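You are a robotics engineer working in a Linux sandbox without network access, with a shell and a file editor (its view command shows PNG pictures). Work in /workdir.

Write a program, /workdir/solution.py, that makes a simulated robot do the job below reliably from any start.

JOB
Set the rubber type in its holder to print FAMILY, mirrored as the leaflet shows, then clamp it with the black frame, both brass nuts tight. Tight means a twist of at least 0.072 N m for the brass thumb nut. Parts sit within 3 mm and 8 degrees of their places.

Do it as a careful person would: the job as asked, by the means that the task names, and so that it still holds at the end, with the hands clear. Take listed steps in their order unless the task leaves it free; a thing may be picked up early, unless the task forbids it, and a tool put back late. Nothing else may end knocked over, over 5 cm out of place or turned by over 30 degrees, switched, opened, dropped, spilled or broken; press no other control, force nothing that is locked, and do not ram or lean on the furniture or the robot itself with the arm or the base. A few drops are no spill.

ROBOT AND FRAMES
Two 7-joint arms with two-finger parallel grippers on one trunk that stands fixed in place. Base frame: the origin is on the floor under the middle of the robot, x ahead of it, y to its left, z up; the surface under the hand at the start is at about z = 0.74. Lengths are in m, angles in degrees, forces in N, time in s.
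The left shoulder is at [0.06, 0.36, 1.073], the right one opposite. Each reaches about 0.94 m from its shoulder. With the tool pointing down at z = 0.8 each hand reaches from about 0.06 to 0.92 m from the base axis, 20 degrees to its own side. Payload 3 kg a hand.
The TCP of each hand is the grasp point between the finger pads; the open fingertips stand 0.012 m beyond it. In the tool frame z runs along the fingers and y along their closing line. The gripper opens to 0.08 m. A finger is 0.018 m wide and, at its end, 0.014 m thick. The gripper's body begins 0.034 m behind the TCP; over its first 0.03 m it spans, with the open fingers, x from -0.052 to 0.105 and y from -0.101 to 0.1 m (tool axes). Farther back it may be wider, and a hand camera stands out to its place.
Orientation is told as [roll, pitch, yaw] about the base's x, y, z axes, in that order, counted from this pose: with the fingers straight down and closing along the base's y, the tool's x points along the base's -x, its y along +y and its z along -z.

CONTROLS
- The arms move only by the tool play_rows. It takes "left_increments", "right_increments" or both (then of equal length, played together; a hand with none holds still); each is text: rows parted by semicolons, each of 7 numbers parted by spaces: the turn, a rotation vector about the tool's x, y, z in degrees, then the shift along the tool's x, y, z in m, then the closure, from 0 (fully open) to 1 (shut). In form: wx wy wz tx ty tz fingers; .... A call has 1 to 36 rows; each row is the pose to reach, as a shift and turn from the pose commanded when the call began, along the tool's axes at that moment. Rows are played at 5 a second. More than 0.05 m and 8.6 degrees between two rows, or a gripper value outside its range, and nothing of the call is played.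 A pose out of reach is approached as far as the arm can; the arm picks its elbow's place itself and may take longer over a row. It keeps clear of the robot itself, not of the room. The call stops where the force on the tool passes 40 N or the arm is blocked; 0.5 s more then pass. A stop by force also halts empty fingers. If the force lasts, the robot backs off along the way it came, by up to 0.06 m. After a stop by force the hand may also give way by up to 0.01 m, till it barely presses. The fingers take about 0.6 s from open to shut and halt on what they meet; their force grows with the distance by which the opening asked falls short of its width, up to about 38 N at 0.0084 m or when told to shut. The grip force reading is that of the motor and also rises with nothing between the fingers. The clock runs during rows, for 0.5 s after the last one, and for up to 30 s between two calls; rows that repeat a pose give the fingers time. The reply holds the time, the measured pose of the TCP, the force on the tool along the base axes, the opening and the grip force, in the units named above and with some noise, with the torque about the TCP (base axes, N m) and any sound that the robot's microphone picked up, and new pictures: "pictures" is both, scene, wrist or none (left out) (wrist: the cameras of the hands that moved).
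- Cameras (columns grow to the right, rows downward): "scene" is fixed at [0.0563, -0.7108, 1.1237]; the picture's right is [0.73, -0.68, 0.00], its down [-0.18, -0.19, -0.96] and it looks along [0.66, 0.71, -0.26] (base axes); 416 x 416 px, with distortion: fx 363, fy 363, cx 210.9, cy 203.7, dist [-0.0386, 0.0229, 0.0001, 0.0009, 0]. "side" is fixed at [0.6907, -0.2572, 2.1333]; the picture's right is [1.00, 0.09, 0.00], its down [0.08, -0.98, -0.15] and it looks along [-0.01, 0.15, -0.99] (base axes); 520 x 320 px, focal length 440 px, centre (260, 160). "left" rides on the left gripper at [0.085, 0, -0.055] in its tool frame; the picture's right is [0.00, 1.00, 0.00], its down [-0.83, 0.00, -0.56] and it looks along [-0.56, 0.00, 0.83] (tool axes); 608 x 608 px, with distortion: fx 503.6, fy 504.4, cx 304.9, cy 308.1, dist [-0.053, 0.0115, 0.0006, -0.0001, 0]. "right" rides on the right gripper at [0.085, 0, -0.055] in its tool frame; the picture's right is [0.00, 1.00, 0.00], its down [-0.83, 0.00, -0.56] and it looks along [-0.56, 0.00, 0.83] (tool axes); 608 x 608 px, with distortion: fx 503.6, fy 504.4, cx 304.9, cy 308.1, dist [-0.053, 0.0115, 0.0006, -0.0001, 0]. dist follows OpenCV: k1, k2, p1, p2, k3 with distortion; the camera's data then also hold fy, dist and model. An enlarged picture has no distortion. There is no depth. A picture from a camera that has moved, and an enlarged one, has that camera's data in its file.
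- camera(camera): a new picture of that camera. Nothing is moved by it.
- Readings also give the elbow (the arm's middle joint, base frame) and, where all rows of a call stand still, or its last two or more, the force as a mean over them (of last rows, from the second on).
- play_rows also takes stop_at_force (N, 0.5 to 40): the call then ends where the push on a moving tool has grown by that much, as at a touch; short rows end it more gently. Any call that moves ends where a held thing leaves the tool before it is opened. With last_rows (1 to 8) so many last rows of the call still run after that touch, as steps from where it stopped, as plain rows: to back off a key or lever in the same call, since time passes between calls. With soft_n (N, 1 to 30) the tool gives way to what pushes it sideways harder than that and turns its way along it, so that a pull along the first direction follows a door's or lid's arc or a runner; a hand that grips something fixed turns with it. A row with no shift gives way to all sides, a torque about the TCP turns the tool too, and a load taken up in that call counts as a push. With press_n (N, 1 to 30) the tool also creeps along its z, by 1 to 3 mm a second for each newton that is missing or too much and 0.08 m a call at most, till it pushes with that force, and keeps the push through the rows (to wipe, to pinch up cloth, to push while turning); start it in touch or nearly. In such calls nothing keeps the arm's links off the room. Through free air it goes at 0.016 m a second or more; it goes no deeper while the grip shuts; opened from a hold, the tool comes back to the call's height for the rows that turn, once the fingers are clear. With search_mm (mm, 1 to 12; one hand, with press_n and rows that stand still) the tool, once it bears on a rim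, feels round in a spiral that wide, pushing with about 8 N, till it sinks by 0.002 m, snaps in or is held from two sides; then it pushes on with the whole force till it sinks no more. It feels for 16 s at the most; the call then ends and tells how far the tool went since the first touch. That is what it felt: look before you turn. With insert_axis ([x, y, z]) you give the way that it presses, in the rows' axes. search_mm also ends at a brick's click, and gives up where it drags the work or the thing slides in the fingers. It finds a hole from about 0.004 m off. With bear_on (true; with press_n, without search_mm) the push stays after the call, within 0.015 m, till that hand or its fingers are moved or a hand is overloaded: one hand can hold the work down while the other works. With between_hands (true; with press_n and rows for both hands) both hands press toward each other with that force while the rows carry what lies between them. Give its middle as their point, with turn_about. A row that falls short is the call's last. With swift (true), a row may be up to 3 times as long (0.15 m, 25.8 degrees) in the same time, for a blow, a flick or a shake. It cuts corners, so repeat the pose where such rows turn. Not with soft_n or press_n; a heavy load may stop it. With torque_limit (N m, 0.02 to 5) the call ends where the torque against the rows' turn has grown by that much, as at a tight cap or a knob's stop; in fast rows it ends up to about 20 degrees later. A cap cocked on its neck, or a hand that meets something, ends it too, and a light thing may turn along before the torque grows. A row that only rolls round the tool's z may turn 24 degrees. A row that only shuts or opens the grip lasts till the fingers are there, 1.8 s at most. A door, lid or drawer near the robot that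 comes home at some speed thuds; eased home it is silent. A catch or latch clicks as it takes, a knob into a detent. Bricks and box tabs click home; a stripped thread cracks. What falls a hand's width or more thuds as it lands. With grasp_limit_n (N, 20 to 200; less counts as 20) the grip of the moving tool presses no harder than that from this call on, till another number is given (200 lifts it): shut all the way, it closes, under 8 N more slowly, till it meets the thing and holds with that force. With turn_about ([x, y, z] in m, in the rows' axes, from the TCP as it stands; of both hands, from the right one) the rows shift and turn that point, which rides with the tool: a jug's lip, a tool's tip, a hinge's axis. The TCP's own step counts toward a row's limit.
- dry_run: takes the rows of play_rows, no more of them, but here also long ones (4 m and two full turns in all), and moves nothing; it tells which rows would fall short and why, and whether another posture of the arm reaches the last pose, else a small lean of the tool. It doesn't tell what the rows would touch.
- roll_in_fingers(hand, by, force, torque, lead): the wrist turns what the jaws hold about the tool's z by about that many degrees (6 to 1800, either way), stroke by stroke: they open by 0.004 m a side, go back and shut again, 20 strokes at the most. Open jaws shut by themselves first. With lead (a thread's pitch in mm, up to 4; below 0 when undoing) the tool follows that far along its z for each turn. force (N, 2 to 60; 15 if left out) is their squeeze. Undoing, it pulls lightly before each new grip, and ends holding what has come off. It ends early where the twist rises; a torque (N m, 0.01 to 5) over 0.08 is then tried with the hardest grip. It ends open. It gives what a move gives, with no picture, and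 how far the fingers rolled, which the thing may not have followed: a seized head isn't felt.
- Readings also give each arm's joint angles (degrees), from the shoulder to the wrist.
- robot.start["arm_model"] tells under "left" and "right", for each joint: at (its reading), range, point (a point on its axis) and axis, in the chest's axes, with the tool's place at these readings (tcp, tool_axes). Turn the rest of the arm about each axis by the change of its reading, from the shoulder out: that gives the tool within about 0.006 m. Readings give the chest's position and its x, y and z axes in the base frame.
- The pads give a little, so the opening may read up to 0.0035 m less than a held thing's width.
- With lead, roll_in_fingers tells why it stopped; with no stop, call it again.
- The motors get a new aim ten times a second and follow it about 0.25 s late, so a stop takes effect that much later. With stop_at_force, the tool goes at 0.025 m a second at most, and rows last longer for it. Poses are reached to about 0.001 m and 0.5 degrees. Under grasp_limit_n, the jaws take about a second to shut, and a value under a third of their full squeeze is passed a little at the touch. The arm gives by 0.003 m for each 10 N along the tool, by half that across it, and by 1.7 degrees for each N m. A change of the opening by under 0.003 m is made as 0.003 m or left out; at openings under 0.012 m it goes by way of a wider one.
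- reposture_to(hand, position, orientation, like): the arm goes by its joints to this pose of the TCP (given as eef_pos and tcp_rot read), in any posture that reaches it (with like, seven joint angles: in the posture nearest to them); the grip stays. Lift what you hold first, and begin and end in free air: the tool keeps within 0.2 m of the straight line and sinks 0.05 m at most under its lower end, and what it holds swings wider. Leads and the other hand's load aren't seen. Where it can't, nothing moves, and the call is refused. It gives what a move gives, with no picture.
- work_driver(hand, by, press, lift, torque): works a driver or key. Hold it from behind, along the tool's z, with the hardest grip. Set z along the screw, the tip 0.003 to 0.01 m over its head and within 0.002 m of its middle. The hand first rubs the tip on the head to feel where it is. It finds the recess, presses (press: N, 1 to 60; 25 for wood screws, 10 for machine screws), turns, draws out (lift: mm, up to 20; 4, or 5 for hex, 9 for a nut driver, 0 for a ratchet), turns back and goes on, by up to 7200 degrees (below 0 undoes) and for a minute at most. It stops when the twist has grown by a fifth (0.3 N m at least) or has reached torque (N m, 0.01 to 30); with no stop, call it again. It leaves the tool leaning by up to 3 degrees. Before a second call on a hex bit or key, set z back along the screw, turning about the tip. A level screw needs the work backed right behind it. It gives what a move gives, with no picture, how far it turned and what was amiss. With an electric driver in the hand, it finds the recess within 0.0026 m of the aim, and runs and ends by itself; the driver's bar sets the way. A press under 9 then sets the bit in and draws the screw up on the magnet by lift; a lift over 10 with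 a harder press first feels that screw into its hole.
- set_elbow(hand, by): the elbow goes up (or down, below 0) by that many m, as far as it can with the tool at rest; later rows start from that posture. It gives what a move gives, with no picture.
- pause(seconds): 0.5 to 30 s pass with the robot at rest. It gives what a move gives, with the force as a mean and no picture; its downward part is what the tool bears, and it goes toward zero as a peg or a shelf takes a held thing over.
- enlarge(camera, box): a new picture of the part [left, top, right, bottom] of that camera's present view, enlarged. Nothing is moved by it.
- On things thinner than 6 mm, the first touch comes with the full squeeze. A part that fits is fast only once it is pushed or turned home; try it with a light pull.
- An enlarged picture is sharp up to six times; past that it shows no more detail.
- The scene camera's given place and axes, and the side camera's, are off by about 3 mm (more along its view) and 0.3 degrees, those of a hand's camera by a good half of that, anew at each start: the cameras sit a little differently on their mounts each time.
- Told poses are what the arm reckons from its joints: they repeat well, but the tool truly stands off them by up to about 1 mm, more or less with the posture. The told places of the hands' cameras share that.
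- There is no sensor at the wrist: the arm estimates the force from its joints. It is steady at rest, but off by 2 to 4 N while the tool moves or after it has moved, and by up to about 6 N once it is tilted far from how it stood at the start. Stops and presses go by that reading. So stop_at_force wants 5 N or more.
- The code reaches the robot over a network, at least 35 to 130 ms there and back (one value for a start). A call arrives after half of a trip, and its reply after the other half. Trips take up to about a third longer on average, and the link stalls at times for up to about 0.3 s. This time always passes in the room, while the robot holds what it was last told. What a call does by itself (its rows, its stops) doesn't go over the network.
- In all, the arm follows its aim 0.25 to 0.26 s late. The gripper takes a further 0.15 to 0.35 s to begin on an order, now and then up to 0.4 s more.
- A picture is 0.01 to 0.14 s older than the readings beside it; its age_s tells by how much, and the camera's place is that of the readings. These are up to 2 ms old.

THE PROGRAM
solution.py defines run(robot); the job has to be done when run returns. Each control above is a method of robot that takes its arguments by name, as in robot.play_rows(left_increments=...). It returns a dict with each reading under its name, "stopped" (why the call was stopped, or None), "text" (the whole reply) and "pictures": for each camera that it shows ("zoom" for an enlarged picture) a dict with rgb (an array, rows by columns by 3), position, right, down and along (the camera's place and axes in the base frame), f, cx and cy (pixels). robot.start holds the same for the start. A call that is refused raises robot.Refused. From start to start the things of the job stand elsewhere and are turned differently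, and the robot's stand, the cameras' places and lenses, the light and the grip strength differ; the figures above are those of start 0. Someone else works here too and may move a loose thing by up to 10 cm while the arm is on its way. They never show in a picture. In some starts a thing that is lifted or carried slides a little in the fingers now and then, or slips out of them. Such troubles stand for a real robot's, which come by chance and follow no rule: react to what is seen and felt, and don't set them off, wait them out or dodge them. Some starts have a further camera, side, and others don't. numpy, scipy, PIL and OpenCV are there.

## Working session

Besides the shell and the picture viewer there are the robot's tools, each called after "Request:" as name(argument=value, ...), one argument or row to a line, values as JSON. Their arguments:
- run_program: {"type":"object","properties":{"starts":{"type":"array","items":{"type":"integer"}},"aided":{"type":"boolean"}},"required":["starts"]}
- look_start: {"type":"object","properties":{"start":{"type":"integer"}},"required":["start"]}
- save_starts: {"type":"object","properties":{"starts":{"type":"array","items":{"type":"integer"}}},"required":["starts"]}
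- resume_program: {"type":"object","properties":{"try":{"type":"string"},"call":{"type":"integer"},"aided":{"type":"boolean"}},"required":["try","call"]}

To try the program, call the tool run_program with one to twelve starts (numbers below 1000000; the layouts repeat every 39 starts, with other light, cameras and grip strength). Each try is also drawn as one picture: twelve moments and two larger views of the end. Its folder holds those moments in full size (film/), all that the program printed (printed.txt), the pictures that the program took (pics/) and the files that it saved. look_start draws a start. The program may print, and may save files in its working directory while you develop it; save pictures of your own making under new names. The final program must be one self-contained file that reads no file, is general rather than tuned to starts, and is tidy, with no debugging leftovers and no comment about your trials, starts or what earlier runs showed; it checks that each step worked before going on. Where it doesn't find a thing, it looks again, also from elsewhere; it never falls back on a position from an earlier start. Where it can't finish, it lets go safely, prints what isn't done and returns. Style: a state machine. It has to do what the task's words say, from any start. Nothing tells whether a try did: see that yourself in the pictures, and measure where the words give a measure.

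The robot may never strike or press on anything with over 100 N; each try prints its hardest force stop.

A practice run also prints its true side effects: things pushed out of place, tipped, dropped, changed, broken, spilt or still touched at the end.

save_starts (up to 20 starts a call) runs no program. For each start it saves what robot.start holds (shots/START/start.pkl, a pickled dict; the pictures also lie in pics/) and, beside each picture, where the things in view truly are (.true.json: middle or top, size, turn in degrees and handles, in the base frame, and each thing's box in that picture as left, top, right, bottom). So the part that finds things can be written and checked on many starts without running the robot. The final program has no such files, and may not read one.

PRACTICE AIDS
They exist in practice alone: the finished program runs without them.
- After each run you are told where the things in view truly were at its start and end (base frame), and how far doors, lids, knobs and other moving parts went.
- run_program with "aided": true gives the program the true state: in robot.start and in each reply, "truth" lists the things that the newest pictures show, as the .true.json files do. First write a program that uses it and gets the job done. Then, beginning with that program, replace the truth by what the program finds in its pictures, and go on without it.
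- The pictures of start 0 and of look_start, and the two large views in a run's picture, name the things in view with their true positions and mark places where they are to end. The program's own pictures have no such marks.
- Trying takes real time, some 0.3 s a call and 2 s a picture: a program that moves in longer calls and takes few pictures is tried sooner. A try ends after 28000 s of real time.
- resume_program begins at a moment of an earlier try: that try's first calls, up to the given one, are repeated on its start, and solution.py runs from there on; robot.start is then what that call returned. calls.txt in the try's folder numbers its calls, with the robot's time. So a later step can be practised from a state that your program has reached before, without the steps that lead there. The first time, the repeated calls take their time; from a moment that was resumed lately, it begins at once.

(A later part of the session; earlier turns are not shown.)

```bash
cd /workdir; wc -l src/*.py; cat src/g_job.py
```

```text
   83 src/a_geom.py
  188 src/b_arm.py
  208 src/c_shapes.py
  231 src/d_vision.py
   63 src/e_parts.py
  430 src/f_things.py
  537 src/g_job.py
 1740 total


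# ---------------------------------------------------------------- the job

TABLE = 0.74  # about; the true height is measured
TOUCH = 8.0  # N that count as a touch
TWISTS = (0.16, 0.16, 0.16, 0.16, 0.11)  # N m asked for in each run of strokes on a nut; tight is 0.072
LEAD = 0.8  # mm for each turn of a nut
NUT_GRIP = 14.5 * MM  # from a nut's foot up to the TCP
ON_STUD = 10 * MM  # a nut this near its home may have caught the thread, and would take the stamp along if lifted
EMPTY = 6 * MM  # fingers that close further hold nothing
MOST_PICKS = 15  # for one home
MOST_TROUBLES = 25


class Trouble(Exception):
    """A move did not end as planned."""


class State(enum.Enum):
    (UNWIND, FIND_HOLDER, FIND_LEAFLET, SURVEY, CHOOSE, REACH, DRAG, UNSCREW, LIFT, BRING, SET_DOWN, SEAT, SCREW,
     CONFIRM, RECHECK, REVIEW, RECOVER, FINISH) = range(18)


def expect_no(stop):
    if stop:
        raise Trouble(stop)


def backed(tool, distance):
    return tool @ pose(place=-distance * Z)


class Job:
    """The state machine: each state is the method of its name, and gives the next state."""

    def __init__(self, robot):
        self.refused = robot.Refused
        self.arms = [Arm(robot, 'left'), Arm(robot, 'right')]
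        self.bench = Bench()
        self.holder_seen_by = {}
        self.part = self.hold = self.place = self.lost_at = None
        self.picks = self.troubles = 0
        self.reviewed = self.rechecked = False

    def run(self):
        state = State.UNWIND
        while state is not None and self.troubles < MOST_TROUBLES + 5:
            try:
                state = getattr(self, state.name.lower())()
            except (Trouble, self.refused) as trouble:
                print(f'{state.name}: {trouble}')
                self.troubles += 1
                state = State.RECOVER
        undone = [home.name for home in self.bench.free_homes()]
        print('Not in place: ' + ', '.join(undone) + '.' if undone else 'The type is set and clamped.')

    # ------------------------------------------------------------ moving

    @property
    def arm(self):
        """The arm at work; the other one waits aside."""
        return self.arms[0]

    def use(self, arm):
        """Changes arms. Their measures differ a little, so each goes on from the holder as it last saw it."""
        if arm is not self.arm:
            self.park()
            self.holder_seen_by[self.arm] = self.bench.holder
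            self.arms.reverse()
            if self.holder_seen_by.get(arm) is not None:
                self.bench.move_holder(self.holder_seen_by[arm])

    def follow_route(self, goal):
        held = (self.part, self.hold) if self.hold is not None else ()
        expect_no(self.arm.play(self.bench.route(self.arm, goal, *held) + [goal]))
        if held and self.arm.opening < EMPTY:
            raise Trouble('the fingers are empty')

    def park(self):
        """Takes the hand aside, where the arm can return to its easiest posture; a part is kept over the table."""
        rest = self.arm.rest if self.hold is None else pose(DOWN, self.bench.board[:3, 3] + [-0.18, 0, 0.13])
        self.follow_route(rest)
        if self.arm.strain > 20:
            expect_no(self.arm.unwind(rest))

    def travel(self, goal):
        """Takes the hand to a pose through free air."""
        for attempt in range(3):
            if attempt == 2 or (self.hold is None and self.arm.strain > 60):
                self.park()
            self.follow_route(goal)
            distance, twist = gap(self.arm.pose, goal)
            if distance < 5 * MM and twist < 2:
                return
        raise Trouble('the arm fell short of its goal')

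    def feel(self, goal, stride=5 * MM):
        """Moves gently in a straight line; tells whether the hand touched something on the way."""
        stopped = self.arm.move(goal, stride, stop_at_force=TOUCH)
        if stopped and 'as much as was asked' not in stopped:
            raise Trouble(stopped)
        return bool(stopped) or gap(self.arm.pose, goal)[0] > 3 * MM

    def withdraw(self, way):
        expect_no(self.arm.move(shifted(self.arm.pose, HOVER * way), 12 * MM))

    def let_go(self):
        """Opens the fingers a little and draws them back along themselves."""
        self.part.pose, self.hold = self.arm.pose @ self.hold, None
        self.arm.grip(self.arm.opening + 11 * MM)
        self.withdraw(-self.arm.pose[:3, 2])

    def put_on_table(self):
        """Puts the part on the free table, as upright as the hand can turn it."""
        bench, arm, part = self.bench, self.arm, self.part
        tool = bench.best_set_down(arm, part, self.hold)
        self.travel(shifted(tool, HOVER * Z))
        self.measure_hold(arm.view())
        tool = bench.best_set_down(arm, part, self.hold)
        distance, twist = gap(arm.pose, shifted(tool, HOVER * Z))
        if distance > 20 * MM or twist > 15:
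            self.travel(shifted(tool, HOVER * Z))
        if not self.feel(shifted(tool, 20 * MM * Z)):
            self.feel(tool, 3 * MM)
        self.let_go()

    def height_over_home(self):
        return (self.arm.pose @ self.hold)[2, 3] - (self.bench.holder @ self.place[1])[2, 3]

    # ------------------------------------------------------------ looking

    def stand_to_see(self, target, distance, yaws, pitch=0.0):
        """Takes the better placed hand to a pose that sees a point for each yaw, and yields at each."""
        ways = list(itertools.product((1, 1.25, 1.5, 1.8), (0, -12), (1, 0.5)))
        plans = []
        for arm in self.arms:
            cost, stations = 3 * (arm is not self.arm), []
            for yaw in sorted(yaws, key=lambda yaw: abs(yaw - lean_and_yaw(arm.pose[:3, :3])[1])):
                tools = np.array([looking_at(target, far * distance, share * yaw, pitch + lean) for far, lean, share in ways])
                good = arm.chain.ease(tools) > 10
                if self.bench.board is not None:
                    good &= clearance(tools, hand_solids(FULL_OPENING), self.bench.obstacles()) > 15 * MM
                cost += good.argmax() if good.any() else 100
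                stations += list(tools[good][:1])
            plans.append((cost + 40 * max(0, -arm.sign * target[1] - 0.1), arm, stations))
        _, arm, stations = min(plans, key=lambda plan: plan[0])
        self.use(arm)
        arm.closure = 0.0
        for station in stations:
            self.travel(station)
            yield

    def look(self, target, distance, yaws, pitch=0.0, width=None):
        """Pictures of a point, one for each yaw of the hand that can be had; enlarged if a width is given."""
        return [self.arm.view(*(target, width) if width else ()) for _ in self.stand_to_see(target, distance, yaws, pitch)]

    def look_at_stamp(self):
        return self.look(self.bench.holder[:3, 3], 0.27, (-25, 25), 14)

    def inspect(self, spot, reach=24 * MM):
        """Looks closely at a spot, and notes the nut or piece of type that is there."""
        screens = self.bench.part_solids(margin=MM) + [(self.bench.holder, grown(HOLDER.solids, -MM))]
        views = [view.behind(screens) for view in self.look(spot, 0.2, (-35, 35), width=0.065 + 2 * reach)]
        part = identify(views, spot, reach, self.bench.can_rest) if views else None
        if type(part) not in self.bench.missing():
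            return None
        self.bench.add(part)
        return part

    def find_frame(self, views):
        """Finds the frame in wide pictures, and measures it from nearer."""
        centre = self.bench.board[:3, 3] - (HOLDER_HEIGHT - 4 * MM) * Z
        turns = [turn(Z, yaw) for yaw in range(0, 180, 3)]
        guesses = sweep(FRAME, views, turns, centre, 0.3, 3.5 * MM, keep=5)
        rough, agreement = best_fit(FRAME, views, guesses, reaches=(6, 4, 3, 2, 1), doubt=(10, 10, 6, 4, 4, 5))
        if agreement > 0.5:
            near = self.look(rough[:3, 3], 0.3, (-30, 30), 8)
            placing, agreement = fit(FRAME, near, rough, (4, 2, 1.3, 1, 0.7), (10, 10, 6, 4, 4, 5))
            if agreement > 0.65:
                self.bench.add(Frame(placing))

    def search(self, views):
        """Finds the missing parts in wide pictures: each spot that looks like a small thing gets a close look."""
        bench = self.bench
        if Frame in bench.missing():
            self.find_frame(views)
        clutter = Clutter(views, level_grid(bench.board[:3, 3] - 7 * MM * Z, 2 * MM, 230)[60:350])
        clutter.hide([(bench.leaflet @ SLOPE, EASEL), (bench.holder, grown(HOLDER.solids, 4 * MM))]
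                     + bench.part_solids(margin=4 * MM))
        tried = np.zeros(clutter.grid.shape[:2], bool)
        for _ in range(14):
            scores = np.where(tried, 0, clutter.scores())
            if not {Type, Nut} & set(bench.missing()) or scores.max() < 0.36:
                break
            spot = clutter.grid[np.unravel_index(scores.argmax(), scores.shape)]
            part = self.inspect(spot)
            if part is None:
                tried |= np.linalg.norm(clutter.grid - spot, axis=2) < 20 * MM
            else:
                clutter.hide([(part.pose, grown(part.shape.solids, 4 * MM))])

    def measure_hold(self, view):
        """Measures how the part sits in the fingers; tells whether it could."""
        part, tool = self.part, view.tool
        placing, agreement = fit(part.shape, [view], tool @ self.hold, (-4, 2, 1.3, 1, 0.7, 0.5, 0.4),
                                 (3, 1, 1.5, 1, 6, 1), tool[:3, :3])
        if agreement < 0.75:
            slides = [pose(turn(Y, pitch) @ turn(Z, yaw), depth * MM * Z) for pitch in range(-60, 61, 15)
                      for yaw, depth in ((0, 0), (0, 7), (0, 14), (-35, 0), (35, 0), (90, 0))]
            guesses = [tool @ slide @ self.hold for slide in slides]
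            placing, agreement = best_fit(part.shape, [view], guesses + [placing], reaches=(-6, 3, 2, 1.3, 1, 0.7, 0.5),
                                          doubt=(8, 2, 6, 15, 15, 15), axes=tool[:3, :3])
        if agreement < 0.55:
            return False
        self.hold, part.pose = inverse(tool) @ placing, placing
        return True

    def seems_home(self, part, views):
        """Whether the part is in its home, by these pictures or else by closer ones from two sides."""
        if self.bench.is_home(part, views):
            return True
        views = self.look(part.centre, 0.24 + part.shape.radius, (-35, 35))
        return self.bench.measure_holder(views) and self.bench.is_home(part, views)

    def lose(self, near):
        """Forgets the part at hand, which is not where it was thought to be."""
        self.bench.parts.remove(self.part)
        self.part, self.hold = None, None
        self.lost_at = np.array([*near[:2], np.clip(near[2], self.bench.table + 15 * MM, self.bench.table + 40 * MM)])
        return State.SURVEY

    def look_again(self, reach=16 * MM):
        """Measures the part at hand anew after it was put down or may have been pushed."""
        old = self.part
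        state = self.lose(old.centre)
        part = None if isinstance(old, Frame) else self.inspect(self.lost_at, reach)
        if part is None:
            return state
        part.failed_grasps = old.failed_grasps
        return State.CHOOSE

    # ------------------------------------------------------------ states

    def unwind(self):
        """Takes both hands aside, in their easiest postures."""
        self.arms.sort(key=lambda arm: arm.sign)
        for arm in self.arms:
            expect_no(arm.unwind(arm.rest))
        return State.FIND_HOLDER

    def find_holder(self):
        """Finds the holder with all that is in it: at first, and whenever it is not where it was last seen."""
        bench, stamp = self.bench, self.bench.stamp()
        if bench.board is not None and bench.measure_holder(self.look_at_stamp()):
            return State.CHOOSE
        turns = [turn(Z, yaw) for yaw in range(-120, -59, 3)]
        for x, y in ((0.66, -0.05), (0.66, 0.15), (0.66, -0.25), (0.52, -0.05)):
            centre = np.array([x, y, (TABLE if bench.board is None else bench.table) + BOARD_HEIGHT + HOLDER_HEIGHT])
            views = self.look(centre, 0.47, (0,), 22)
            guesses = sweep(stamp, views, turns, centre, 0.2, 2.5 * MM, keep=3)
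            rough, agreement = best_fit(stamp, views, guesses, reaches=(5, 3, 2, 1), doubt=(10, 10, 8, 0.03, 0.03, 5))
            if agreement > 0.55:
                near = self.look(rough[:3, 3] + 0.04 * X, 0.3, (-40, 40), 8)
                bench.move_holder(fit(stamp, near, rough, (4, 2, 1, 0.5, 0.5), (10, 10, 5, 0.03, 0.03, 5))[0])
                bench.holder_in_sight, self.holder_seen_by = True, {}
                return State.FIND_LEAFLET if bench.leaflet is None else State.CHOOSE
        print('The holder was not found.')
        return State.FINISH

    def find_leaflet(self):
        """Finds the leaflet, which stands behind the holder on an easel that the hands must keep clear of."""
        bench = self.bench
        centre = carry(bench.holder, [0, 0.23, 0.025])
        turns = [turn(Z, yaw) @ bench.holder[:3, :3] for yaw in np.arange(-9, 9.1, 1.5)]
        for yaws in ((0,), (-25, 25)):
            views = self.look(centre - 0.06 * X, 0.45, yaws)
            guesses = sweep(LEAFLET, views, turns, centre, 0.13, 3 * MM, keep=4)
            leaflet, agreement = best_fit(LEAFLET, views, guesses, reaches=(5, 3, 2), doubt=(10, 10, 0.3, 0.1, 0.1, 3))
            if agreement > 0.45:
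                bench.board, bench.leaflet = bench.holder, leaflet
                return State.SURVEY
        print('The leaflet was not found.')
        return State.FINISH

    def survey(self):
        """Finds what is missing: near where it was lost, all over the board, farther out, and on the holder."""
        bench = self.bench
        middle = bench.board[:3, 3] - 10 * MM * Z
        rounds = [[(middle + [0.07, 0, 0], 0.42, (0,), 14), (middle + [0.05, -0.2, 0], 0.42, (-5, 35), 14),
                   (middle + [0.05, 0.2, 0], 0.42, (-35, 5), 14)],
                  [(middle + [x, y, 0], 0.4, (-30, 30), 14) for y in (0.28, 0, -0.28) for x in (0.1, -0.14)]]
        if self.lost_at is not None:
            rounds.insert(0, [(self.lost_at, 0.34, (-30, 30), 14)])
        for stations in rounds:
            self.search([view for station in stations for view in self.look(*station)])
            if self.lost_at is not None and bench.missing():
                self.inspect(self.lost_at + 10 * MM * Z)
            self.lost_at = None
            if not bench.missing():
                return State.CHOOSE
        for z, x in itertools.product((14 * MM, 36 * MM), np.linspace(-0.11, 0.11, 6)):
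            if {Type, Nut} & set(bench.missing()):
                self.inspect(carry(bench.holder, [x, 0, z]))
        if bench.missing():
            print('Not every part was found.')
        return State.CHOOSE

    def choose(self):
        """Picks out the part for the next free home, the last handled first; else a piece whose letter is in doubt."""
        homes = self.bench.free_homes()
        if not self.bench.holder_in_sight:
            return State.FIND_HOLDER
        if not homes:
            return State.REVIEW if self.rechecked else State.RECHECK
        if homes[0].name == 'frame' and not self.reviewed:
            return State.REVIEW
        loose = [part for part in self.bench.parts[::-1] if part.home is None]
        names = [part.name for part in self.bench.parts]
        parts = [part for part in loose if part.name == homes[0].name]
        parts = parts or [part for part in loose if part.name is None]
        parts = parts or [part for part in loose[::-1] if isinstance(part, Type) and names.count(part.name) > 1]
        self.picks += 1 if parts else MOST_PICKS // 2
        if self.picks > MOST_PICKS:
            return State.FINISH
        if not parts:
            return State.SURVEY
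        self.part = parts[0]
        return State.REACH

    def reach(self):
        """Sets the open fingers round the part, after a last look from just over it."""
        bench, part = self.bench, self.part
        grasp = bench.best_grasp(part, self.arms)
        if grasp is None:
            return State.DRAG
        self.use(grasp.arm)
        arm, local = self.arm, inverse(part.pose) @ grasp.pose
        arm.closure = 1 - grasp.opening / FULL_OPENING
        part.failed_grasps.append(grasp.pose)
        place = bench.best_seat(arm, part, inverse(local))
        if isinstance(part, Frame) and place:
            self.travel(shifted(bench.holder @ place[1] @ local, 35 * MM * Z))
            if not bench.measure_holder([arm.view()]):
                return State.CHOOSE
        self.travel(backed(grasp.pose, HOVER))
        view = arm.view() if isinstance(part, Frame) else arm.view(part.centre, 0.07)
        placing, agreement = fit(part.shape, [view.behind(bench.part_solids(part))], part.pose,
                                 (-5, 2, 1.3, 1, 0.7, 0.5), (3, 3, 0.3, 0.3, 0.3, 3))
        if agreement < 0.5 or gap(placing, part.pose)[0] > 8 * MM:
            return self.lose(part.centre)
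        part.pose = placing
        if isinstance(part, Type) and part.read_anew(view):
            return State.CHOOSE
        tool = placing @ local
        if self.feel(backed(tool, 0.6 * HOVER)) or self.feel(tool):
            if gap(arm.pose, tool)[0] > 3 * MM:
                arm.move(backed(tool, HOVER), 12 * MM)
                return self.look_again()
            arm.move(backed(arm.pose, 1.5 * MM))
        if not part.stud:
            return State.LIFT
        sits_well = bench.framed and angle(part.pose[:3, 2], Z) < 5
        return State.SCREW if part.home or (sits_well and self.picks % 3) else State.UNSCREW

    def drag(self):
        """Slides a part that is hemmed in to where there is more room, with the fingertips on its top.

        Where that can't be done or has not helped, its neighbour is taken away first.
        """
        plan = None if self.part.stud else self.bench.best_drag(self.part, self.arms)
        neighbour = self.bench.neighbour(self.part)
        if neighbour and self.picks < MOST_PICKS and (plan is None or self.picks % 3 == 0):
            self.part, self.picks = neighbour, self.picks + 1
            return State.REACH
        if plan:
            arm, tool, way = plan
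            self.use(arm)
            arm.closure = 1.0
            self.travel(shifted(tool, HOVER * Z))
            if self.feel(shifted(tool, 10 * MM * Z)) or self.feel(shifted(tool, -6 * MM * Z), 2 * MM):
                arm.move(shifted(arm.pose, way), 3 * MM, press_n=6, insert_axis=arm.down)
                self.part.pose = shifted(self.part.pose, 0.8 * way)
            self.withdraw(Z)
        return self.look_again(24 * MM)

    def unscrew(self):
        """Frees a nut that sits wrongly on a stud."""
        arm, part = self.arm, self.part
        for _ in TWISTS:
            stopped = arm.call('roll_in_fingers', hand=arm.side, by=-1800, lead=-LEAD)
            if stopped:
                break
        if not stopped or 'come off' not in stopped:
            raise Trouble(stopped or 'the nut does not come off')
        part.pose, part.stud = pose(place=arm.pose[:3, 3] - NUT_GRIP * Z), None
        return State.LIFT

    def lift(self):
        """Grips the part and lifts it."""
        arm, part = self.arm, self.part
        arm.grip(0)
        if arm.opening < EMPTY:
            self.withdraw(Z)
            return self.lose(part.centre)
        self.hold = part.squared(inverse(arm.pose) @ part.pose)[0]
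        part.failed_grasps = []
        self.withdraw(Z)
        return State.BRING

    def bring(self):
        """Takes the part over its home and measures both there; where the hold does not allow that, it is put down."""
        bench, arm, part = self.bench, self.arm, self.part
        for _ in range(3):
            self.place = bench.best_seat(arm, part, self.hold)
            if self.place is None or part.name != bench.free_homes()[0].name:
                break
            hover = shifted(bench.holder @ self.place[1] @ inverse(self.hold), HOVER * Z)
            self.travel(hover)
            view = arm.view()
            if not self.measure_hold(view) or not (isinstance(part, Frame) or bench.measure_holder([view])):
                break
            distance, twist = gap(arm.pose @ self.hold, shifted(bench.holder @ self.place[1], HOVER * Z))
            if part.suits(self.hold) and distance < 8 * MM and twist < 8:
                return State.SEAT
        return State.SET_DOWN

    def set_down(self):
        """Puts the part down to grip it anew."""
        self.put_on_table()
        if isinstance(self.part, Frame):
            self.part.level(np.array([self.bench.table]))
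            return State.CHOOSE
        return self.look_again()

    def seat(self):
        """Lowers the part into its home in stages; where it bears on a rim, it feels round for the way in."""
        arm, part = self.arm, self.part
        goal = self.bench.holder @ self.place[1] @ inverse(self.hold)
        part.stud = self.place[0] if isinstance(part, Nut) else None
        for height in part.STAGES:
            if self.feel(shifted(goal, height * MM * Z), 5 * MM if height > 0 else 2 * MM):
                break
        for _ in range(3):
            height = self.height_over_home()
            if height < part.SEATED * MM:
                break
            stopped = arm.play([arm.pose] * 5, press_n=TOUCH, search_mm=2.5, insert_axis=arm.down)
            if arm.opening < EMPTY:
                raise Trouble(stopped)
            if height - self.height_over_home() < 1.5 * MM:
                break
        if part.stud and self.height_over_home() < ON_STUD:
            return State.SCREW
        part.stud = None
        if self.height_over_home() > part.SEATED * MM:
            self.withdraw(Z)
            self.picks += 1
            return State.BRING if self.picks % 3 else State.SET_DOWN
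        self.let_go()
        return State.CONFIRM

    def screw(self):
        """Runs the nut down its stud, the fingers kept level with it, until the twist is well over what counts as tight."""
        arm, part = self.arm, self.part
        self.hold, self.place = None, (part.stud, part.stud.pose)
        part.pose = self.bench.holder @ part.stud.pose
        for torque in TWISTS:
            stopped = arm.call('roll_in_fingers', hand=arm.side, by=1800, lead=LEAD, torque=torque)
            arm.closure = 1 - arm.opening / FULL_OPENING
            if stopped:
                break
            self.feel(shifted(arm.pose, (part.pose[2, 3] + NUT_GRIP + MM - arm.pose[2, 3]) * Z))
        self.withdraw(Z)
        if stopped and 'rose to the torque' in stopped:
            return State.CONFIRM
        return self.look_again()

    def confirm(self):
        """Checks in a picture that the part is in its home."""
        bench, part = self.bench, self.part
        part.home, part.pose = self.place[0], bench.holder @ self.place[1]
        view = self.arm.view()
        bench.measure_holder([view])
        if not self.seems_home(part, [view]):
            return self.look_again()
        self.picks = 0
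        print(f'{part.name} is in its place.')
        return State.CHOOSE

    def recheck(self):
        """Goes back to the first nut, in case tightening the second has eased it."""
        self.rechecked = True
        self.part = next(part for part in self.bench.parts if isinstance(part, Nut) and part is not self.part)
        return State.REACH

    def review(self):
        """Looks the whole stamp over: before it is clamped, when a fault can still be put right, and at the end."""
        bench = self.bench
        views = self.look_at_stamp()
        bench.measure_holder(views)
        faults = [part for part in bench.parts if part.home is not None and not self.seems_home(part, views)]
        for self.part in faults:
            print(f'{self.part.name} is no longer in its place.')
            self.lose(self.part.centre)
        if self.rechecked:
            return State.FINISH
        self.reviewed = True
        return State.SURVEY if faults else State.CHOOSE

    def recover(self):
        """After a move that was stopped: gets the hand clear, and finds out what it still holds."""
        arm, place = self.arm, self.arm.pose[:3, 3]
        arm.play([arm.pose] * 3)
        if self.part is not None and self.part.stud:
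            arm.grip(3 * NUT.radius)
        if self.bench.board is not None and place[2] < self.bench.table + 0.1:
            arm.move(shifted(arm.pose, HOVER * Z), 12 * MM)
        if self.hold is not None and (arm.opening < EMPTY or self.part.stud):
            self.lose(place)
        if self.troubles >= MOST_TROUBLES:
            return State.FINISH
        if self.hold is not None:
            return State.BRING if self.troubles % 3 else State.SET_DOWN
        if self.bench.board is None:
            return State.UNWIND
        return State.SURVEY if self.bench.missing() else State.CHOOSE

    def finish(self):
        """Puts down what is still held, and takes the hand away."""
        if self.hold is not None:
            self.put_on_table()
        self.park()


def run(robot):
    Job(robot).run()
```

```bash
cd /workdir; cat src/f_things.py; cat src/e_parts.py
```

```text
# ---------------------------------------------------------------- the parts

PITCHES = (-27, -18, -9, 0, 12, 24, 35, 46)


class Part:
    """A loose thing of the job. A hold is its pose in the frame of the tool that grips it.

    Its home is set once it has been seen there; a nut's stud is the home whose thread it may have caught.

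    FACES    directions of the faces that the pads can lie on
    UPS      directions that point up when it rests on something level
    LEVEL    a tilt under so many degrees is taken for noise
    SETTLES  let go within so many degrees of upright, it drops onto its foot
    DEPTH    so many mm higher than its grip point it can still be gripped well
    ASKEW    so many degrees from its final turn it may be put down for a new grip
    STAGES   the heights in mm over its home by which it is lowered
    SEATED   under this height in mm it is in its home or, for a nut, on the thread
    """

    FACES = np.array([X, -X, Y, -Y, Z, -Z])

    def __init__(self, placing):
        self.pose = placing
        self.home = self.stud = None
        self.failed_grasps = []

    @property
    def centre(self):
        return carry(self.pose, self.shape.middle)

    def level(self, heights):
        """Takes the noise out of the pose of a part that rests on one of its faces, at one of these heights."""
        ups = self.UPS @ self.pose[:3, :3].T
        up = ups[ups[:, 2].argmax()]
        if angle(up, Z) < self.LEVEL:
            self.pose = turned_about(self.pose, swing(up, Z), self.shape.middle)
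            rise = min(heights - carry(self.pose, self.shape.corners)[:, 2].min(), key=abs)
            self.pose = shifted(self.pose, Z * rise * (abs(rise) < 3 * MM))

    def squared(self, hold):
        """The hold once the pads have turned the nearest face onto themselves, and by how many degrees they do."""
        faces = self.FACES @ hold[:3, :3].T
        face = faces[faces[:, 1].argmax()]
        hold = turned_about(hold, swing(face, Y), self.shape.middle)
        return shifted(hold, -Y * carry(hold, self.shape.middle)[1]), angle(face, Y)

    def best_rest(self, hold):
        """How to put the part down from a hold so that it ends most nearly upright: a cost and the hand's pitch."""
        ups = self.UPS @ hold[:3, :3].T
        pitch = np.arctan2(ups[:, 0], -ups[:, 2]).clip(*np.radians([PITCHES[0], PITCHES[-1]]))
        tilt = angle(ups, np.c_[np.sin(pitch), 0 * pitch, -np.cos(pitch)])
        tilt /= np.where(self.UPS[:, 2] == 1, self.SETTLES, 22)
        cost = 6 * np.round(angle(self.UPS, Z) / 90) + 2 * tilt ** 2 + 20 * (tilt > 1)
        return cost.min(), math.degrees(pitch[cost.argmin()])

    def grasps(self):
        """Tool poses to grip it at, square to its faces and all round, with the opening that each needs."""
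        lines = {(yaw, 0) for yaw in range(0, 360, 10)}
        for x, y, z in self.FACES @ self.pose[:3, :3].T:
            if abs(z) < 0.7:
                lines |= {(round(math.degrees(math.atan2(-x, y))) % 360, round(share * math.degrees(math.asin(z))))
                          for share in (1, 0.5, 0)}
        for yaw, roll in lines:
            up = hand_turn(yaw, 0, roll).T @ self.pose[:3, 2]
            square = round(np.clip(math.degrees(math.atan2(-up[0], -up[2])), PITCHES[0], PITCHES[-1]))
            for pitch in {*PITCHES, square}:
                axes = hand_turn(yaw, pitch, roll)
                local = self.pose[:3, :3].T @ axes
                point = self.grip_point(local)
                width = 2 * abs((self.shape.corners - point) @ local[:, 1]).max()
                yield pose(axes, carry(self.pose, point)), width + (4 if width > 31 * MM else 9) * MM

    def seats(self, homes):
        """For each free home, all the poses in the holder's frame in which the part fills it."""
        return [(home, home.pose @ pose(turn(Z, yaw))) for home in homes if home.name == self.name for yaw in self.yaws]


class Type(Part):
    UPS = np.array([Z, X, -X, turn(X, 101) @ Z, turn(X, -101) @ Z, -Z])
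    LEVEL, SETTLES, DEPTH, ASKEW = 5, 33, 7, 90
    STAGES, SEATED = (26, 15, 8.5, -1.5), 2

    def __init__(self, placing, letter):
        super().__init__(placing)
        self.name = letter

    @property
    def shape(self):
        return TYPES.get(self.name, TYPE)

    @property
    def yaws(self):
        return (0, 180) if self.name == 'I' else (0,)

    def read_anew(self, view):
        """Reads the letter in a further picture; tells whether that changed what is known of it."""
        letter, upright = read_letter([view], self.pose)
        if letter is None or (letter == self.name and gap(upright, self.pose)[1] < 90):
            return False
        self.name, self.pose, self.failed_grasps = letter, upright, []
        return True

    def grip_point(self, axes):
        """A point high enough for the pads to keep off the flange."""
        return Z * max(8.7 + 12 * abs(axes[2, 2]) + 9 * abs(axes[2, 0]), 18) * MM * (1 - 0.2 * axes[2, 1] ** 2)

    def suits(self, hold):
        x, _, z = inverse(hold)[:3, 3]
        return abs(hold[1, 1]) > 0.99 and angle(hold[:3, 2], -Z) < 13 and abs(x) < 5 * MM and 17 * MM < z < 32 * MM


class Nut(Part):
    RIM = [turn(Z, yaw) @ X for yaw in range(0, 360, 15)]
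    FACES = UPS = np.array([Z, -Z, *RIM])
    LEVEL, SETTLES, DEPTH, ASKEW = 7, 40, 2, 90
    STAGES, SEATED = (26, 16, 9.5, 2), 5.6
    name, shape, yaws = 'nut', NUT, range(0, 360, 30)

    def grip_point(self, axes):
        return NUT.middle - 8 * MM * axes[:, 2]

    def grasps(self):
        """On a stud it is only gripped from straight above."""
        return [(tool, opening) for tool, opening in super().grasps() if not self.stud or angle(tool[:3, 2], -Z) < 1]

    def squared(self, hold):
        """A nut has no flats: its own y is first set as near the closing line as can be."""
        return super().squared(hold @ pose(turn(Z, math.degrees(math.atan2(-hold[1, 0], hold[1, 1])))))

    def suits(self, hold):
        return angle(hold[:3, 2], -Z) < 5 and abs(hold[0, 3]) < 2.5 * MM and 11 * MM < hold[2, 3] < 20 * MM


class Frame(Part):
    UPS = np.array([Z])
    LEVEL, SETTLES, DEPTH, ASKEW = 2, 22, 2, 25
    STAGES, SEATED = (35, 27, 17, -1.5), 2
    name, shape, yaws = 'frame', FRAME, (0, 180)

    def grasps(self):
        """Across its width, where the camera sees a hole, or by an end, with one finger in the window."""
        for yaw, pitch in itertools.product((0, 90, 180, 270), (-20, -10, 0, 10, 20)):
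            axes = hand_turn(yaw, pitch)
            height = (1.3 + 12 * math.cos(math.radians(pitch)) + 9 * abs(math.sin(math.radians(pitch)))) * MM
            aside = (height - 3 * MM) * axes[:, 2] / axes[2, 2] * (1, 1, 0)
            for along in (-101.6, 101.6) if yaw % 180 else (40 * np.sign(axes[0, 0]), 0):
                yield self.pose @ pose(axes, along * MM * X + height * Z + aside), 60 * MM

    def squared(self, hold):
        return hold, 0.0

    def suits(self, hold):
        return abs(hold[1, 1]) > 0.99 and angle(hold[:3, 2], -Z) < 6 and -60 * MM < hold[0, 3] < -28 * MM


Home = namedtuple('Home', 'name pose')
HOMES = [Home(letter, pose(place=((2.5 - index) * PITCH, 0, -POCKET_DEPTH))) for index, letter in enumerate(WORD)]
HOMES += [Home('frame', pose(place=(0, 0, FLANGE_HEIGHT - POCKET_DEPTH)))]
HOMES += [Home('nut', pose(place=(x, 0, FLANGE_HEIGHT - POCKET_DEPTH + FRAME_HEIGHT))) for x in (STUD_X, -STUD_X)]


def identify(views, spot, reach, can_rest):
    """The nut or piece of type that close pictures show near a spot; None if they show neither."""

    def credible(shape, placing, tolerance):
        """A few straight lines would pass for a nut that leans so that every picture has it edge-on."""
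        facing = max(abs(unit(view.eye - placing[:3, 3]) @ placing[:3, 2]) for view in views)
        edge_on = shape is PLAIN_NUT and facing < 0.3 and abs(placing[2, 2]) > 0.2
        return not edge_on and can_rest(shape, placing, tolerance)

    def best(shape, turns, lowest, count):
        guesses = sweep(shape, views, turns, spot, reach, 1.2 * MM, (lowest + np.arange(0, 25, 3)) * MM, 10 * count)
        guesses = itertools.islice((guess for guess in guesses if credible(shape, guess, 9 * MM)), count)
        fits = [fit(shape, views, guess, hidden=0.35) for guess in guesses]
        return max((found for found in fits if credible(shape, found[0], 4.5 * MM)), key=lambda found: found[1], default=(None, 0))

    nut, as_nut = best(PLAIN_NUT, NUT_TURNS, -18, 6)
    block, as_block = None, 0.0
    for turns in (USUAL_TYPE_TURNS, OTHER_TYPE_TURNS):
        if as_nut < 0.8 and as_block < 0.75:
            block, as_block = max((block, as_block), best(TYPE, turns, -12, 8), key=lambda found: found[1])
    if max(as_nut, as_block) < 0.62:
        return None
    if as_block > as_nut:
        letter, block = read_letter(views, block)
        return Type(fit(TYPES.get(letter, TYPE), views, block, (1.3, 1, 0.7, 0.5))[0], letter)
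    over = turned_about(nut, turn(nut[:3, 0], 180), NUT.middle)
    top, bottom = ring_strength(views, nut), ring_strength(views, over)
    evidence = (0 if top is None else top - 0.45) - (0 if bottom is None else bottom - 0.45)
    return Nut(nut if evidence >= 0 else over)


# ---------------------------------------------------------------- the bench and plans on it

Grasp = namedtuple('Grasp', 'cost arm pose opening')
HOVER = 45 * MM


class Bench:
    """What is known of the table and the things on it. The board's pose is that of the holder as first seen."""

    def __init__(self):
        self.board = self.holder = self.leaflet = None
        self.holder_in_sight = False
        self.parts = []

    @property
    def table(self):
        return self.board[2, 3] - HOLDER_HEIGHT - BOARD_HEIGHT

    @property
    def framed(self):
        return any(isinstance(part, Frame) and part.home for part in self.parts)

    def add(self, part):
        part.level(self.table + np.array([0, BOARD_HEIGHT]))
        for home in self.free_homes():
            x, y, z = carry(inverse(self.holder @ home.pose), part.centre)
            if part.name == home.name == 'nut' and math.hypot(x, y) < 6 * MM and z > -FRAME_HEIGHT:
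                part.stud = home
        self.parts.append(part)

    def move_holder(self, holder):
        """Notes a new pose of the holder, and of all that is in it."""
        for part in self.parts:
            if part.home is not None:
                part.pose = holder @ inverse(self.holder) @ part.pose
        self.holder = holder

    def stamp(self):
        """The shape of the holder with all the parts that are in their homes."""
        edges, cores = [HOLDER.edges], []
        for part in self.parts:
            if part.home is not None:
                place = part.home.pose[:3, 3]
                moved = part.shape.edges + np.r_[place, np.zeros(12)]
                edges.append(moved[moved[:, 2] > 0])
                cores += [core + place for core in part.shape.cores]
        return Shape(edges, HOLDER.solids, cores)

    def measure_holder(self, views):
        """Notes where close pictures show the holder, which has some play; tells whether they do.

        The frame can rock on the type, so once it is on, the height is left as it was and the studs give the place.
        """
        loose = [(part.pose, grown(part.shape.solids, 0.6 * MM)) for part in self.parts if part.home is None]
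        guesses = [self.holder @ pose(place=along * MM * X) for along in (0, -1.5, 1.5, -3, 3, -4.5, 4.5)]
        holder, agreement = best_fit(self.stamp(), [view.behind(loose) for view in views], guesses, toll=10,
                                     reaches=(3, 1.3, 1, 0.7, 0.5), doubt=(0.7, 3, 0.03 if self.framed else 1, 0.03, 0.03, 0.7),
                                     axes=self.holder[:3, :3])
        self.holder_in_sight = agreement > 0.4
        if not self.holder_in_sight:
            return False
        self.move_holder(holder)
        if self.framed:
            shape, screens, doubt = STUDS, loose, (0.7, 0.7, 0.05, 0.01, 0.01, 0.01)
            screens += [(part.pose, part.shape.solids) for part in self.parts if not isinstance(part, Frame)]
        else:
            shape, screens, doubt = HOLDER, self.part_solids(margin=0.6 * MM), (0.7, 0.7, 0.5, 0.03, 0.03, 0.3)
        self.move_holder(fit(shape, [view.behind(screens) for view in views], holder, (1, 0.7, 0.5), doubt)[0])
        return True

    def is_home(self, part, views):
        """Whether pictures show the part where its home is."""
        screens = self.part_solids(part, -0.3 * MM) + [(self.holder, grown(HOLDER.solids, -0.3 * MM))]
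        placing, agreement = fit(part.shape, [view.behind(screens) for view in views], part.pose, (2, 1.3, 1, 0.7, 0.5),
                                 (1.5, 1.5, 1.5 if len(views) == 1 else 0.3, 1.5, 1.5, 3))
        distance, twist = gap(placing, part.pose)
        return agreement > 0.45 and distance < 2.7 * MM and twist < 7

    def missing(self):
        """The kinds of part of which too few are known."""
        return [kind for kind, count in ((Type, len(WORD)), (Frame, 1), (Nut, 2))
                if sum(isinstance(part, kind) for part in self.parts) < count]

    def free_homes(self):
        return [home for home in HOMES if not any(part.home is home for part in self.parts)]

    def part_solids(self, but=None, margin=0.0):
        return [(part.pose, grown(part.shape.solids, margin)) for part in self.parts if part is not but]

    def obstacles(self, but=None):
        """All that stands on the table and the board."""
        easel = [] if self.leaflet is None else [(self.leaflet @ SLOPE, EASEL)]
        return [(self.holder, HOLDER.solids)] + easel + self.part_solids(but)

    def can_rest(self, shape, placing, tolerance):
        """Whether a thing in this pose would lie on something, and not in anything."""
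        solid = [(self.board, GROUND), (self.holder, HOLDER_CORE), (self.leaflet @ SLOPE, grown(EASEL, -4 * MM))]
        points = np.repeat(np.vstack([shape.edges[::2, :3], shape.middle])[:, None], 2, 1)
        sunk = clearance(placing[None], points, solid + self.part_solids())[0]
        return sunk > -tolerance and min(sunk, clearance(placing[None], points, [(self.holder, HOLDER.solids)])[0]) < tolerance

    def route(self, arm, goal, part=None, hold=None):
        """Poses that lead a hand, and the part that it holds, to a goal: up, over all low things, and down."""
        if self.board is None:
            return arm.path([arm.pose, goal])[0]
        bodies = [(np.eye(4), hand_solids(arm.opening))] + ([(hold, part.shape.solids)] if part else [])
        corners = np.vstack([carry(frame, corners_of(solids)) for frame, solids in bodies])
        routes = []
        for back, rise in itertools.product((0.25, 0.13, 0.06, -0.03), (0.06, 0.09, 0.14)):
            ends = [shifted(end, [min(0, self.board[0, 3] + back - end[0, 3]), 0,
                                  max(0, self.table + rise - carry(end, corners)[:, 2].min())]) for end in (arm.pose, goal)]
            up, over, down = arm.path([arm.pose, *ends, goal])
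            poses = np.array([*ends, *over])
            room = min(min(clearance(poses @ frame, solids, self.obstacles(part)).min() for frame, solids in bodies),
                       min(carry(step, corners)[:, 2].min() for step in poses) - self.table - 0.045)
            routes.append((min(room, 8 * MM) - 4 * MM * (arm.chain.ease(poses[::2]).min() < 0), up + over + down))
            if routes[-1][0] == 8 * MM:
                break
        return max(routes, key=lambda route: route[0])[1]

    def best_seat(self, arm, part, hold):
        """The free home that an arm fills most easily from a hold, and the part's pose there; None if it can't."""
        seats = part.seats(self.free_homes()) if part.suits(hold) else []
        if not seats:
            return None
        tools = self.holder @ np.array([seat for _, seat in seats]) @ inverse(hold)
        ease = np.minimum(arm.chain.ease(tools), arm.chain.ease([shifted(tool, HOVER * Z) for tool in tools]))
        wrist = arm.chain.solve(tools)[0][:, 6]
        return seats[(ease - abs(wrist) / 10).argmax()] if ease.max() > 8 else None

    def best_grasp(self, part, arms):
        """The grasp that is clear of all else, within reach, and leaves least to do before the part is home."""
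        options, direct = [], {}
        for tool, opening in part.grasps():
            hold, skew = part.squared(inverse(tool) @ part.pose)
            cost = (skew / 10) ** 2 + (angle(tool[:3, 2], -Z) / 45) ** 2
            cost += sum(8 * (gap(tool, failed)[1] < 20) for failed in part.failed_grasps)
            detour = 5 + part.best_rest(hold)[0]
            for arm in arms:
                key = arm.side, *np.round(hold[:3, :3].ravel() * 4)
                if part.suits(hold) and key not in direct:
                    direct[key] = self.best_seat(arm, part, hold) is not None
                ahead = 0 if part.suits(hold) and direct[key] and skew < 8 else detour
                options.append(Grasp(cost + ahead + 0.3 * (arm is not arms[0]), arm, tool, opening))
        options.sort(key=lambda grasp: grasp.cost)
        best = None
        while options and (best is None or options[0].cost < best.cost):
            batch, options = options[:150], options[150:]
            for arm in arms:
                for grasp in self.workable(part, [grasp for grasp in batch if grasp.arm is arm]):
                    best = grasp if best is None or grasp.cost < best.cost else best
        return best

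    def workable(self, part, grasps):
        """Those of one arm's grasps that can be made, lifted clear of the ground, at a cost for what is tight."""
        if not grasps:
            return []
        tools = np.array([grasp.pose for grasp in grasps])
        solids = np.array([hand_solids(grasp.opening) for grasp in grasps])
        lift = np.zeros(len(grasps))
        for _ in range(8):
            low = clearance(tools, solids, [(self.board, GROUND)]) < 1.2 * MM
            tools[low, 2, 3] += MM
            lift += low
        way = [tools @ pose(place=-share * HOVER * Z) for share in (0, 0.3, 0.6, 1)]
        room = np.min([clearance(poses, solids, self.obstacles(part)) for poses in way], 0)
        room[low | (clearance(way[1], solids, [(self.board, GROUND)]) < 1.2 * MM)] = -1
        free = np.flatnonzero(room > 1 * MM)
        if not len(free):
            return []
        chain = grasps[0].arm.chain
        ease = np.minimum(chain.ease(tools[free]), chain.ease(way[-1][free]))
        costs = 4 * (1 - room[free] / 7 / MM).clip(0) ** 2 + 4 * (1 - ease / 20).clip(0) ** 2
        costs += (lift[free] / part.DEPTH) ** 2
        return [grasps[index]._replace(cost=grasps[index].cost + cost, pose=tools[index])
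                for index, cost, easy in zip(free, costs, ease > 4) if easy]

    def way_to_room(self, part, arms):
        """The level shift that takes a part past its neighbours to where it can best be gripped."""
        start, others = part.pose, self.obstacles(part) + [(self.board, GROUND[1:])]
        ways = []
        for length, yaw in itertools.product((20, 45, 70), range(0, 360, 10)):
            way = length * MM * turn(Z, yaw) @ X
            poses = np.array([shifted(start, share * way) for share in np.linspace(0, 1, 9)])
            rooms = np.array([clearance(poses, part.shape.solids, [other]) for other in others]) / MM
            squeeze = (rooms[:, :1].clip(None, 0) - rooms).max()
            ways.append((squeeze + length / 100 - rooms[:-1, -1].clip(None, 40).sum() / 20, way))
        costs = []
        for cost, way in sorted(ways, key=lambda entry: entry[0])[:20]:
            part.pose = shifted(start, way)
            grasp = self.best_grasp(part, arms)
            costs.append((cost + (grasp.cost / 4 if grasp else 12), way))
        part.pose = start
        return min(costs, key=lambda entry: entry[0])[1]

    def neighbour(self, part):
        """The nearest loose thing, if it is near enough to be in the way of the fingers."""
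        rooms = {other: clearance(part.pose[None], part.shape.solids, [(other.pose, other.shape.solids)])[0]
                 for other in self.parts if other is not part and other.home is None}
        return min((other for other in rooms if rooms[other] < 45 * MM), key=rooms.get, default=None)

    def best_drag(self, part, arms):
        """For a part that is hemmed in: an arm, its pose with the shut fingertips on the part, and the way to more room."""
        way, others = self.way_to_room(part, arms), self.obstacles(part)
        top = np.array([*part.centre[:2] - 4 * MM * unit(way[:2]), carry(part.pose, part.shape.corners)[:, 2].max()])
        turns = [hand_turn(yaw, pitch) for pitch in sorted(PITCHES, key=abs) for yaw in range(0, 360, 15)]
        tools = np.array([pose(axes, top - axes @ [-9 * np.sign(axes[2, 0].round(2)), 0, 12] * MM) for axes in turns])
        room = np.min([clearance([shifted(tool, shift) for tool in tools], hand_solids(0), others) for shift in (0, way)], 0)
        for arm in arms:
            good = (room > 2 * MM) & (arm.chain.ease(tools) > 15)
            if good.any():
                return arm, tools[np.argmax(good + room.clip(0, 6 * MM))], way
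        return None

    def best_set_down(self, arm, part, hold):
        """The tool pose at which to let go of a part on the free table in front of the board."""
        pitch = part.best_rest(hold)[1]
        solids = hand_solids(min(arm.opening + 12 * MM, FULL_OPENING))
        corners = np.vstack([carry(hold, part.shape.corners), corners_of(grown(solids, 0.7 * MM))])
        tools, costs = [], []
        for yaw in range(0, 360, 15):
            axes = hand_turn(yaw, pitch)
            height = self.table - (corners @ axes[2]).min()
            askew = min(angle(axes @ hold[:3, 1], self.holder[:3, :3] @ turn(Z, way) @ Y) for way in part.yaws)
            for back, aside in itertools.product((0.17, 0.22), (0, 0.07, -0.07, 0.14, -0.14)):
                place = np.array([self.board[0, 3] - back, self.board[1, 3] / 2 + aside, 0]) - axes @ carry(hold, part.shape.middle)
                tools.append(pose(axes, [*place[:2], height]))
                distance, twist = gap(arm.pose, tools[-1])
                costs.append((askew / part.ASKEW) ** 2 + 25 * back + 5 * abs(aside) + 2 * distance + twist / 250)
        tools = np.array(tools)
        others = self.obstacles(part) + [(self.board, GROUND[1:])]
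        room = np.minimum(clearance(tools, solids, others), clearance(tools @ hold, part.shape.solids, others) - 25 * MM)
        ease = arm.chain.ease(tools)
        costs = costs + 4 * (1 - room / 20 / MM).clip(0) ** 2 + 4 * (1 - ease / 25).clip(0) ** 2
        return tools[(costs + 100 * (room < 3 * MM) + 100 * (ease < 5)).argmin()]

def ring_of_ups(tilt, count):
    """Directions in a part's own frame that may point up, for half of the way round."""
    return [turn(Z, 180 * k / count) @ turn(Y, tilt) @ Z for k in range(count)]


def turns_for(ups, step):
    """All turns that bring one of these directions of a part up."""
    return [turn(Z, yaw) @ swing(up, Z) for up in ups for yaw in range(0, 180 if abs(up[2]) > 0.99 else 360, step)]


USUAL_TYPE_TURNS = turns_for([Z, X, turn(X, -101) @ Z], 8) + turns_for(ring_of_ups(17, 3) + ring_of_ups(31, 5), 12)
OTHER_TYPE_TURNS = turns_for([up for tilt in range(45, 180, 15) for up in ring_of_ups(tilt, round(11 * math.sin(math.radians(tilt))))] + [-Z], 15)
NUT_TURNS = [np.eye(3)] + [turn(Z, yaw) @ turn(Y, tilt) for tilt in (18, 36, 54, 72, 90) for yaw in range(0, 360, 15)]
HALF_TURN = pose(turn(Z, 180))


def redness(view):
    """Where a picture has the red of the letters, from 0 to 1."""
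    red, green, blue = view.log.transpose(2, 0, 1)
    return np.clip((red - green - 0.45) / 0.2, 0, 1) * np.clip((0.55 - (green - blue) / np.maximum(red - green, 0.1)) / 0.2, 0, 1)


def read_letter(views, placing):
    """The letter on a piece of type and the piece's pose with that letter upright; None where no letter is clear.

    Each letter, either way up, is marked down for the red that it does not explain and for the edges that it lacks.
    """
    errors = dict.fromkeys([(letter, flip) for letter in WORD for flip in (1, -1) if (letter, flip) != ('I', -1)], 0.0)
    count = 0
    for view in views:
        seen, _ = fit(TYPE, [view], placing, (1.2, 0.7, 0.5), (1, 1, 1, 0.2, 0.2, 0.2))
        sight = unit(carry(inverse(seen), view.eye) - 31 * MM * Z)
        grid = carry(seen, level_grid(31 * MM * Z, 0.25 * MM, 46))
        red, light = view.sample(grid, view.red), view.sample(grid)[..., 0]
        if sight[2] < 0.35 or red.mean() < 0.1:
            continue
        count += 1
        face = red * np.clip((light - np.median(light[red > 0.3]) + 0.4) / 0.2, 0, 1)
        for letter, flip in errors:
            layers = []
            for depth in (0, 1, 2):
                corners = (flip * np.array(LETTERS[letter]) + depth * sight[:2] / sight[2])[:, ::-1] * 4 + 46
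                layers.append(cv2.fillPoly(np.zeros_like(face), [np.round(corners * 16).astype(np.int32)], 1.0, shift=4))
            top, walls = cv2.erode(layers[0], np.ones((3, 3))), cv2.dilate(np.max(layers, 0), np.ones((3, 3)))
            _, agreement = fit(GLYPHS[letter], [view], seen if flip > 0 else seen @ HALF_TURN, (0.8, 0.5, 0.4),
                               (0.5, 0.5, 0.5, 0.2, 0.2, 0.2))
            errors[letter, flip] += (top * (1 - face) + (1 - walls) * face).sum() / 16 + 80 * (1 - agreement)
    (letter, flip), rival = sorted(errors, key=errors.get)[:2]
    if not count or errors[letter, flip] > 80 * count or errors[rival] < errors[letter, flip] + 15 * count:
        return None, placing
    return letter, placing if flip > 0 else placing @ HALF_TURN


def ring_strength(views, placing):
    """How clearly the top of a nut in this pose shows the sunk ring; None if no picture shows that face."""
    strengths = []
    for view in views:
        if unit(view.eye - placing[:3, 3]) @ placing[:3, 2] > 0.3:
            seen, _ = fit(PLAIN_NUT, [view], placing, (0.7, 0.5), (1, 1, 1, 0.2, 0.2, 0.2))
            points, along, _ = view.outline(RING, seen)
            strengths.extend(view.edges_near(points, along, 0.5 * MM)[2][view.shows(points)])
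    return np.mean(strengths) if strengths else None
```

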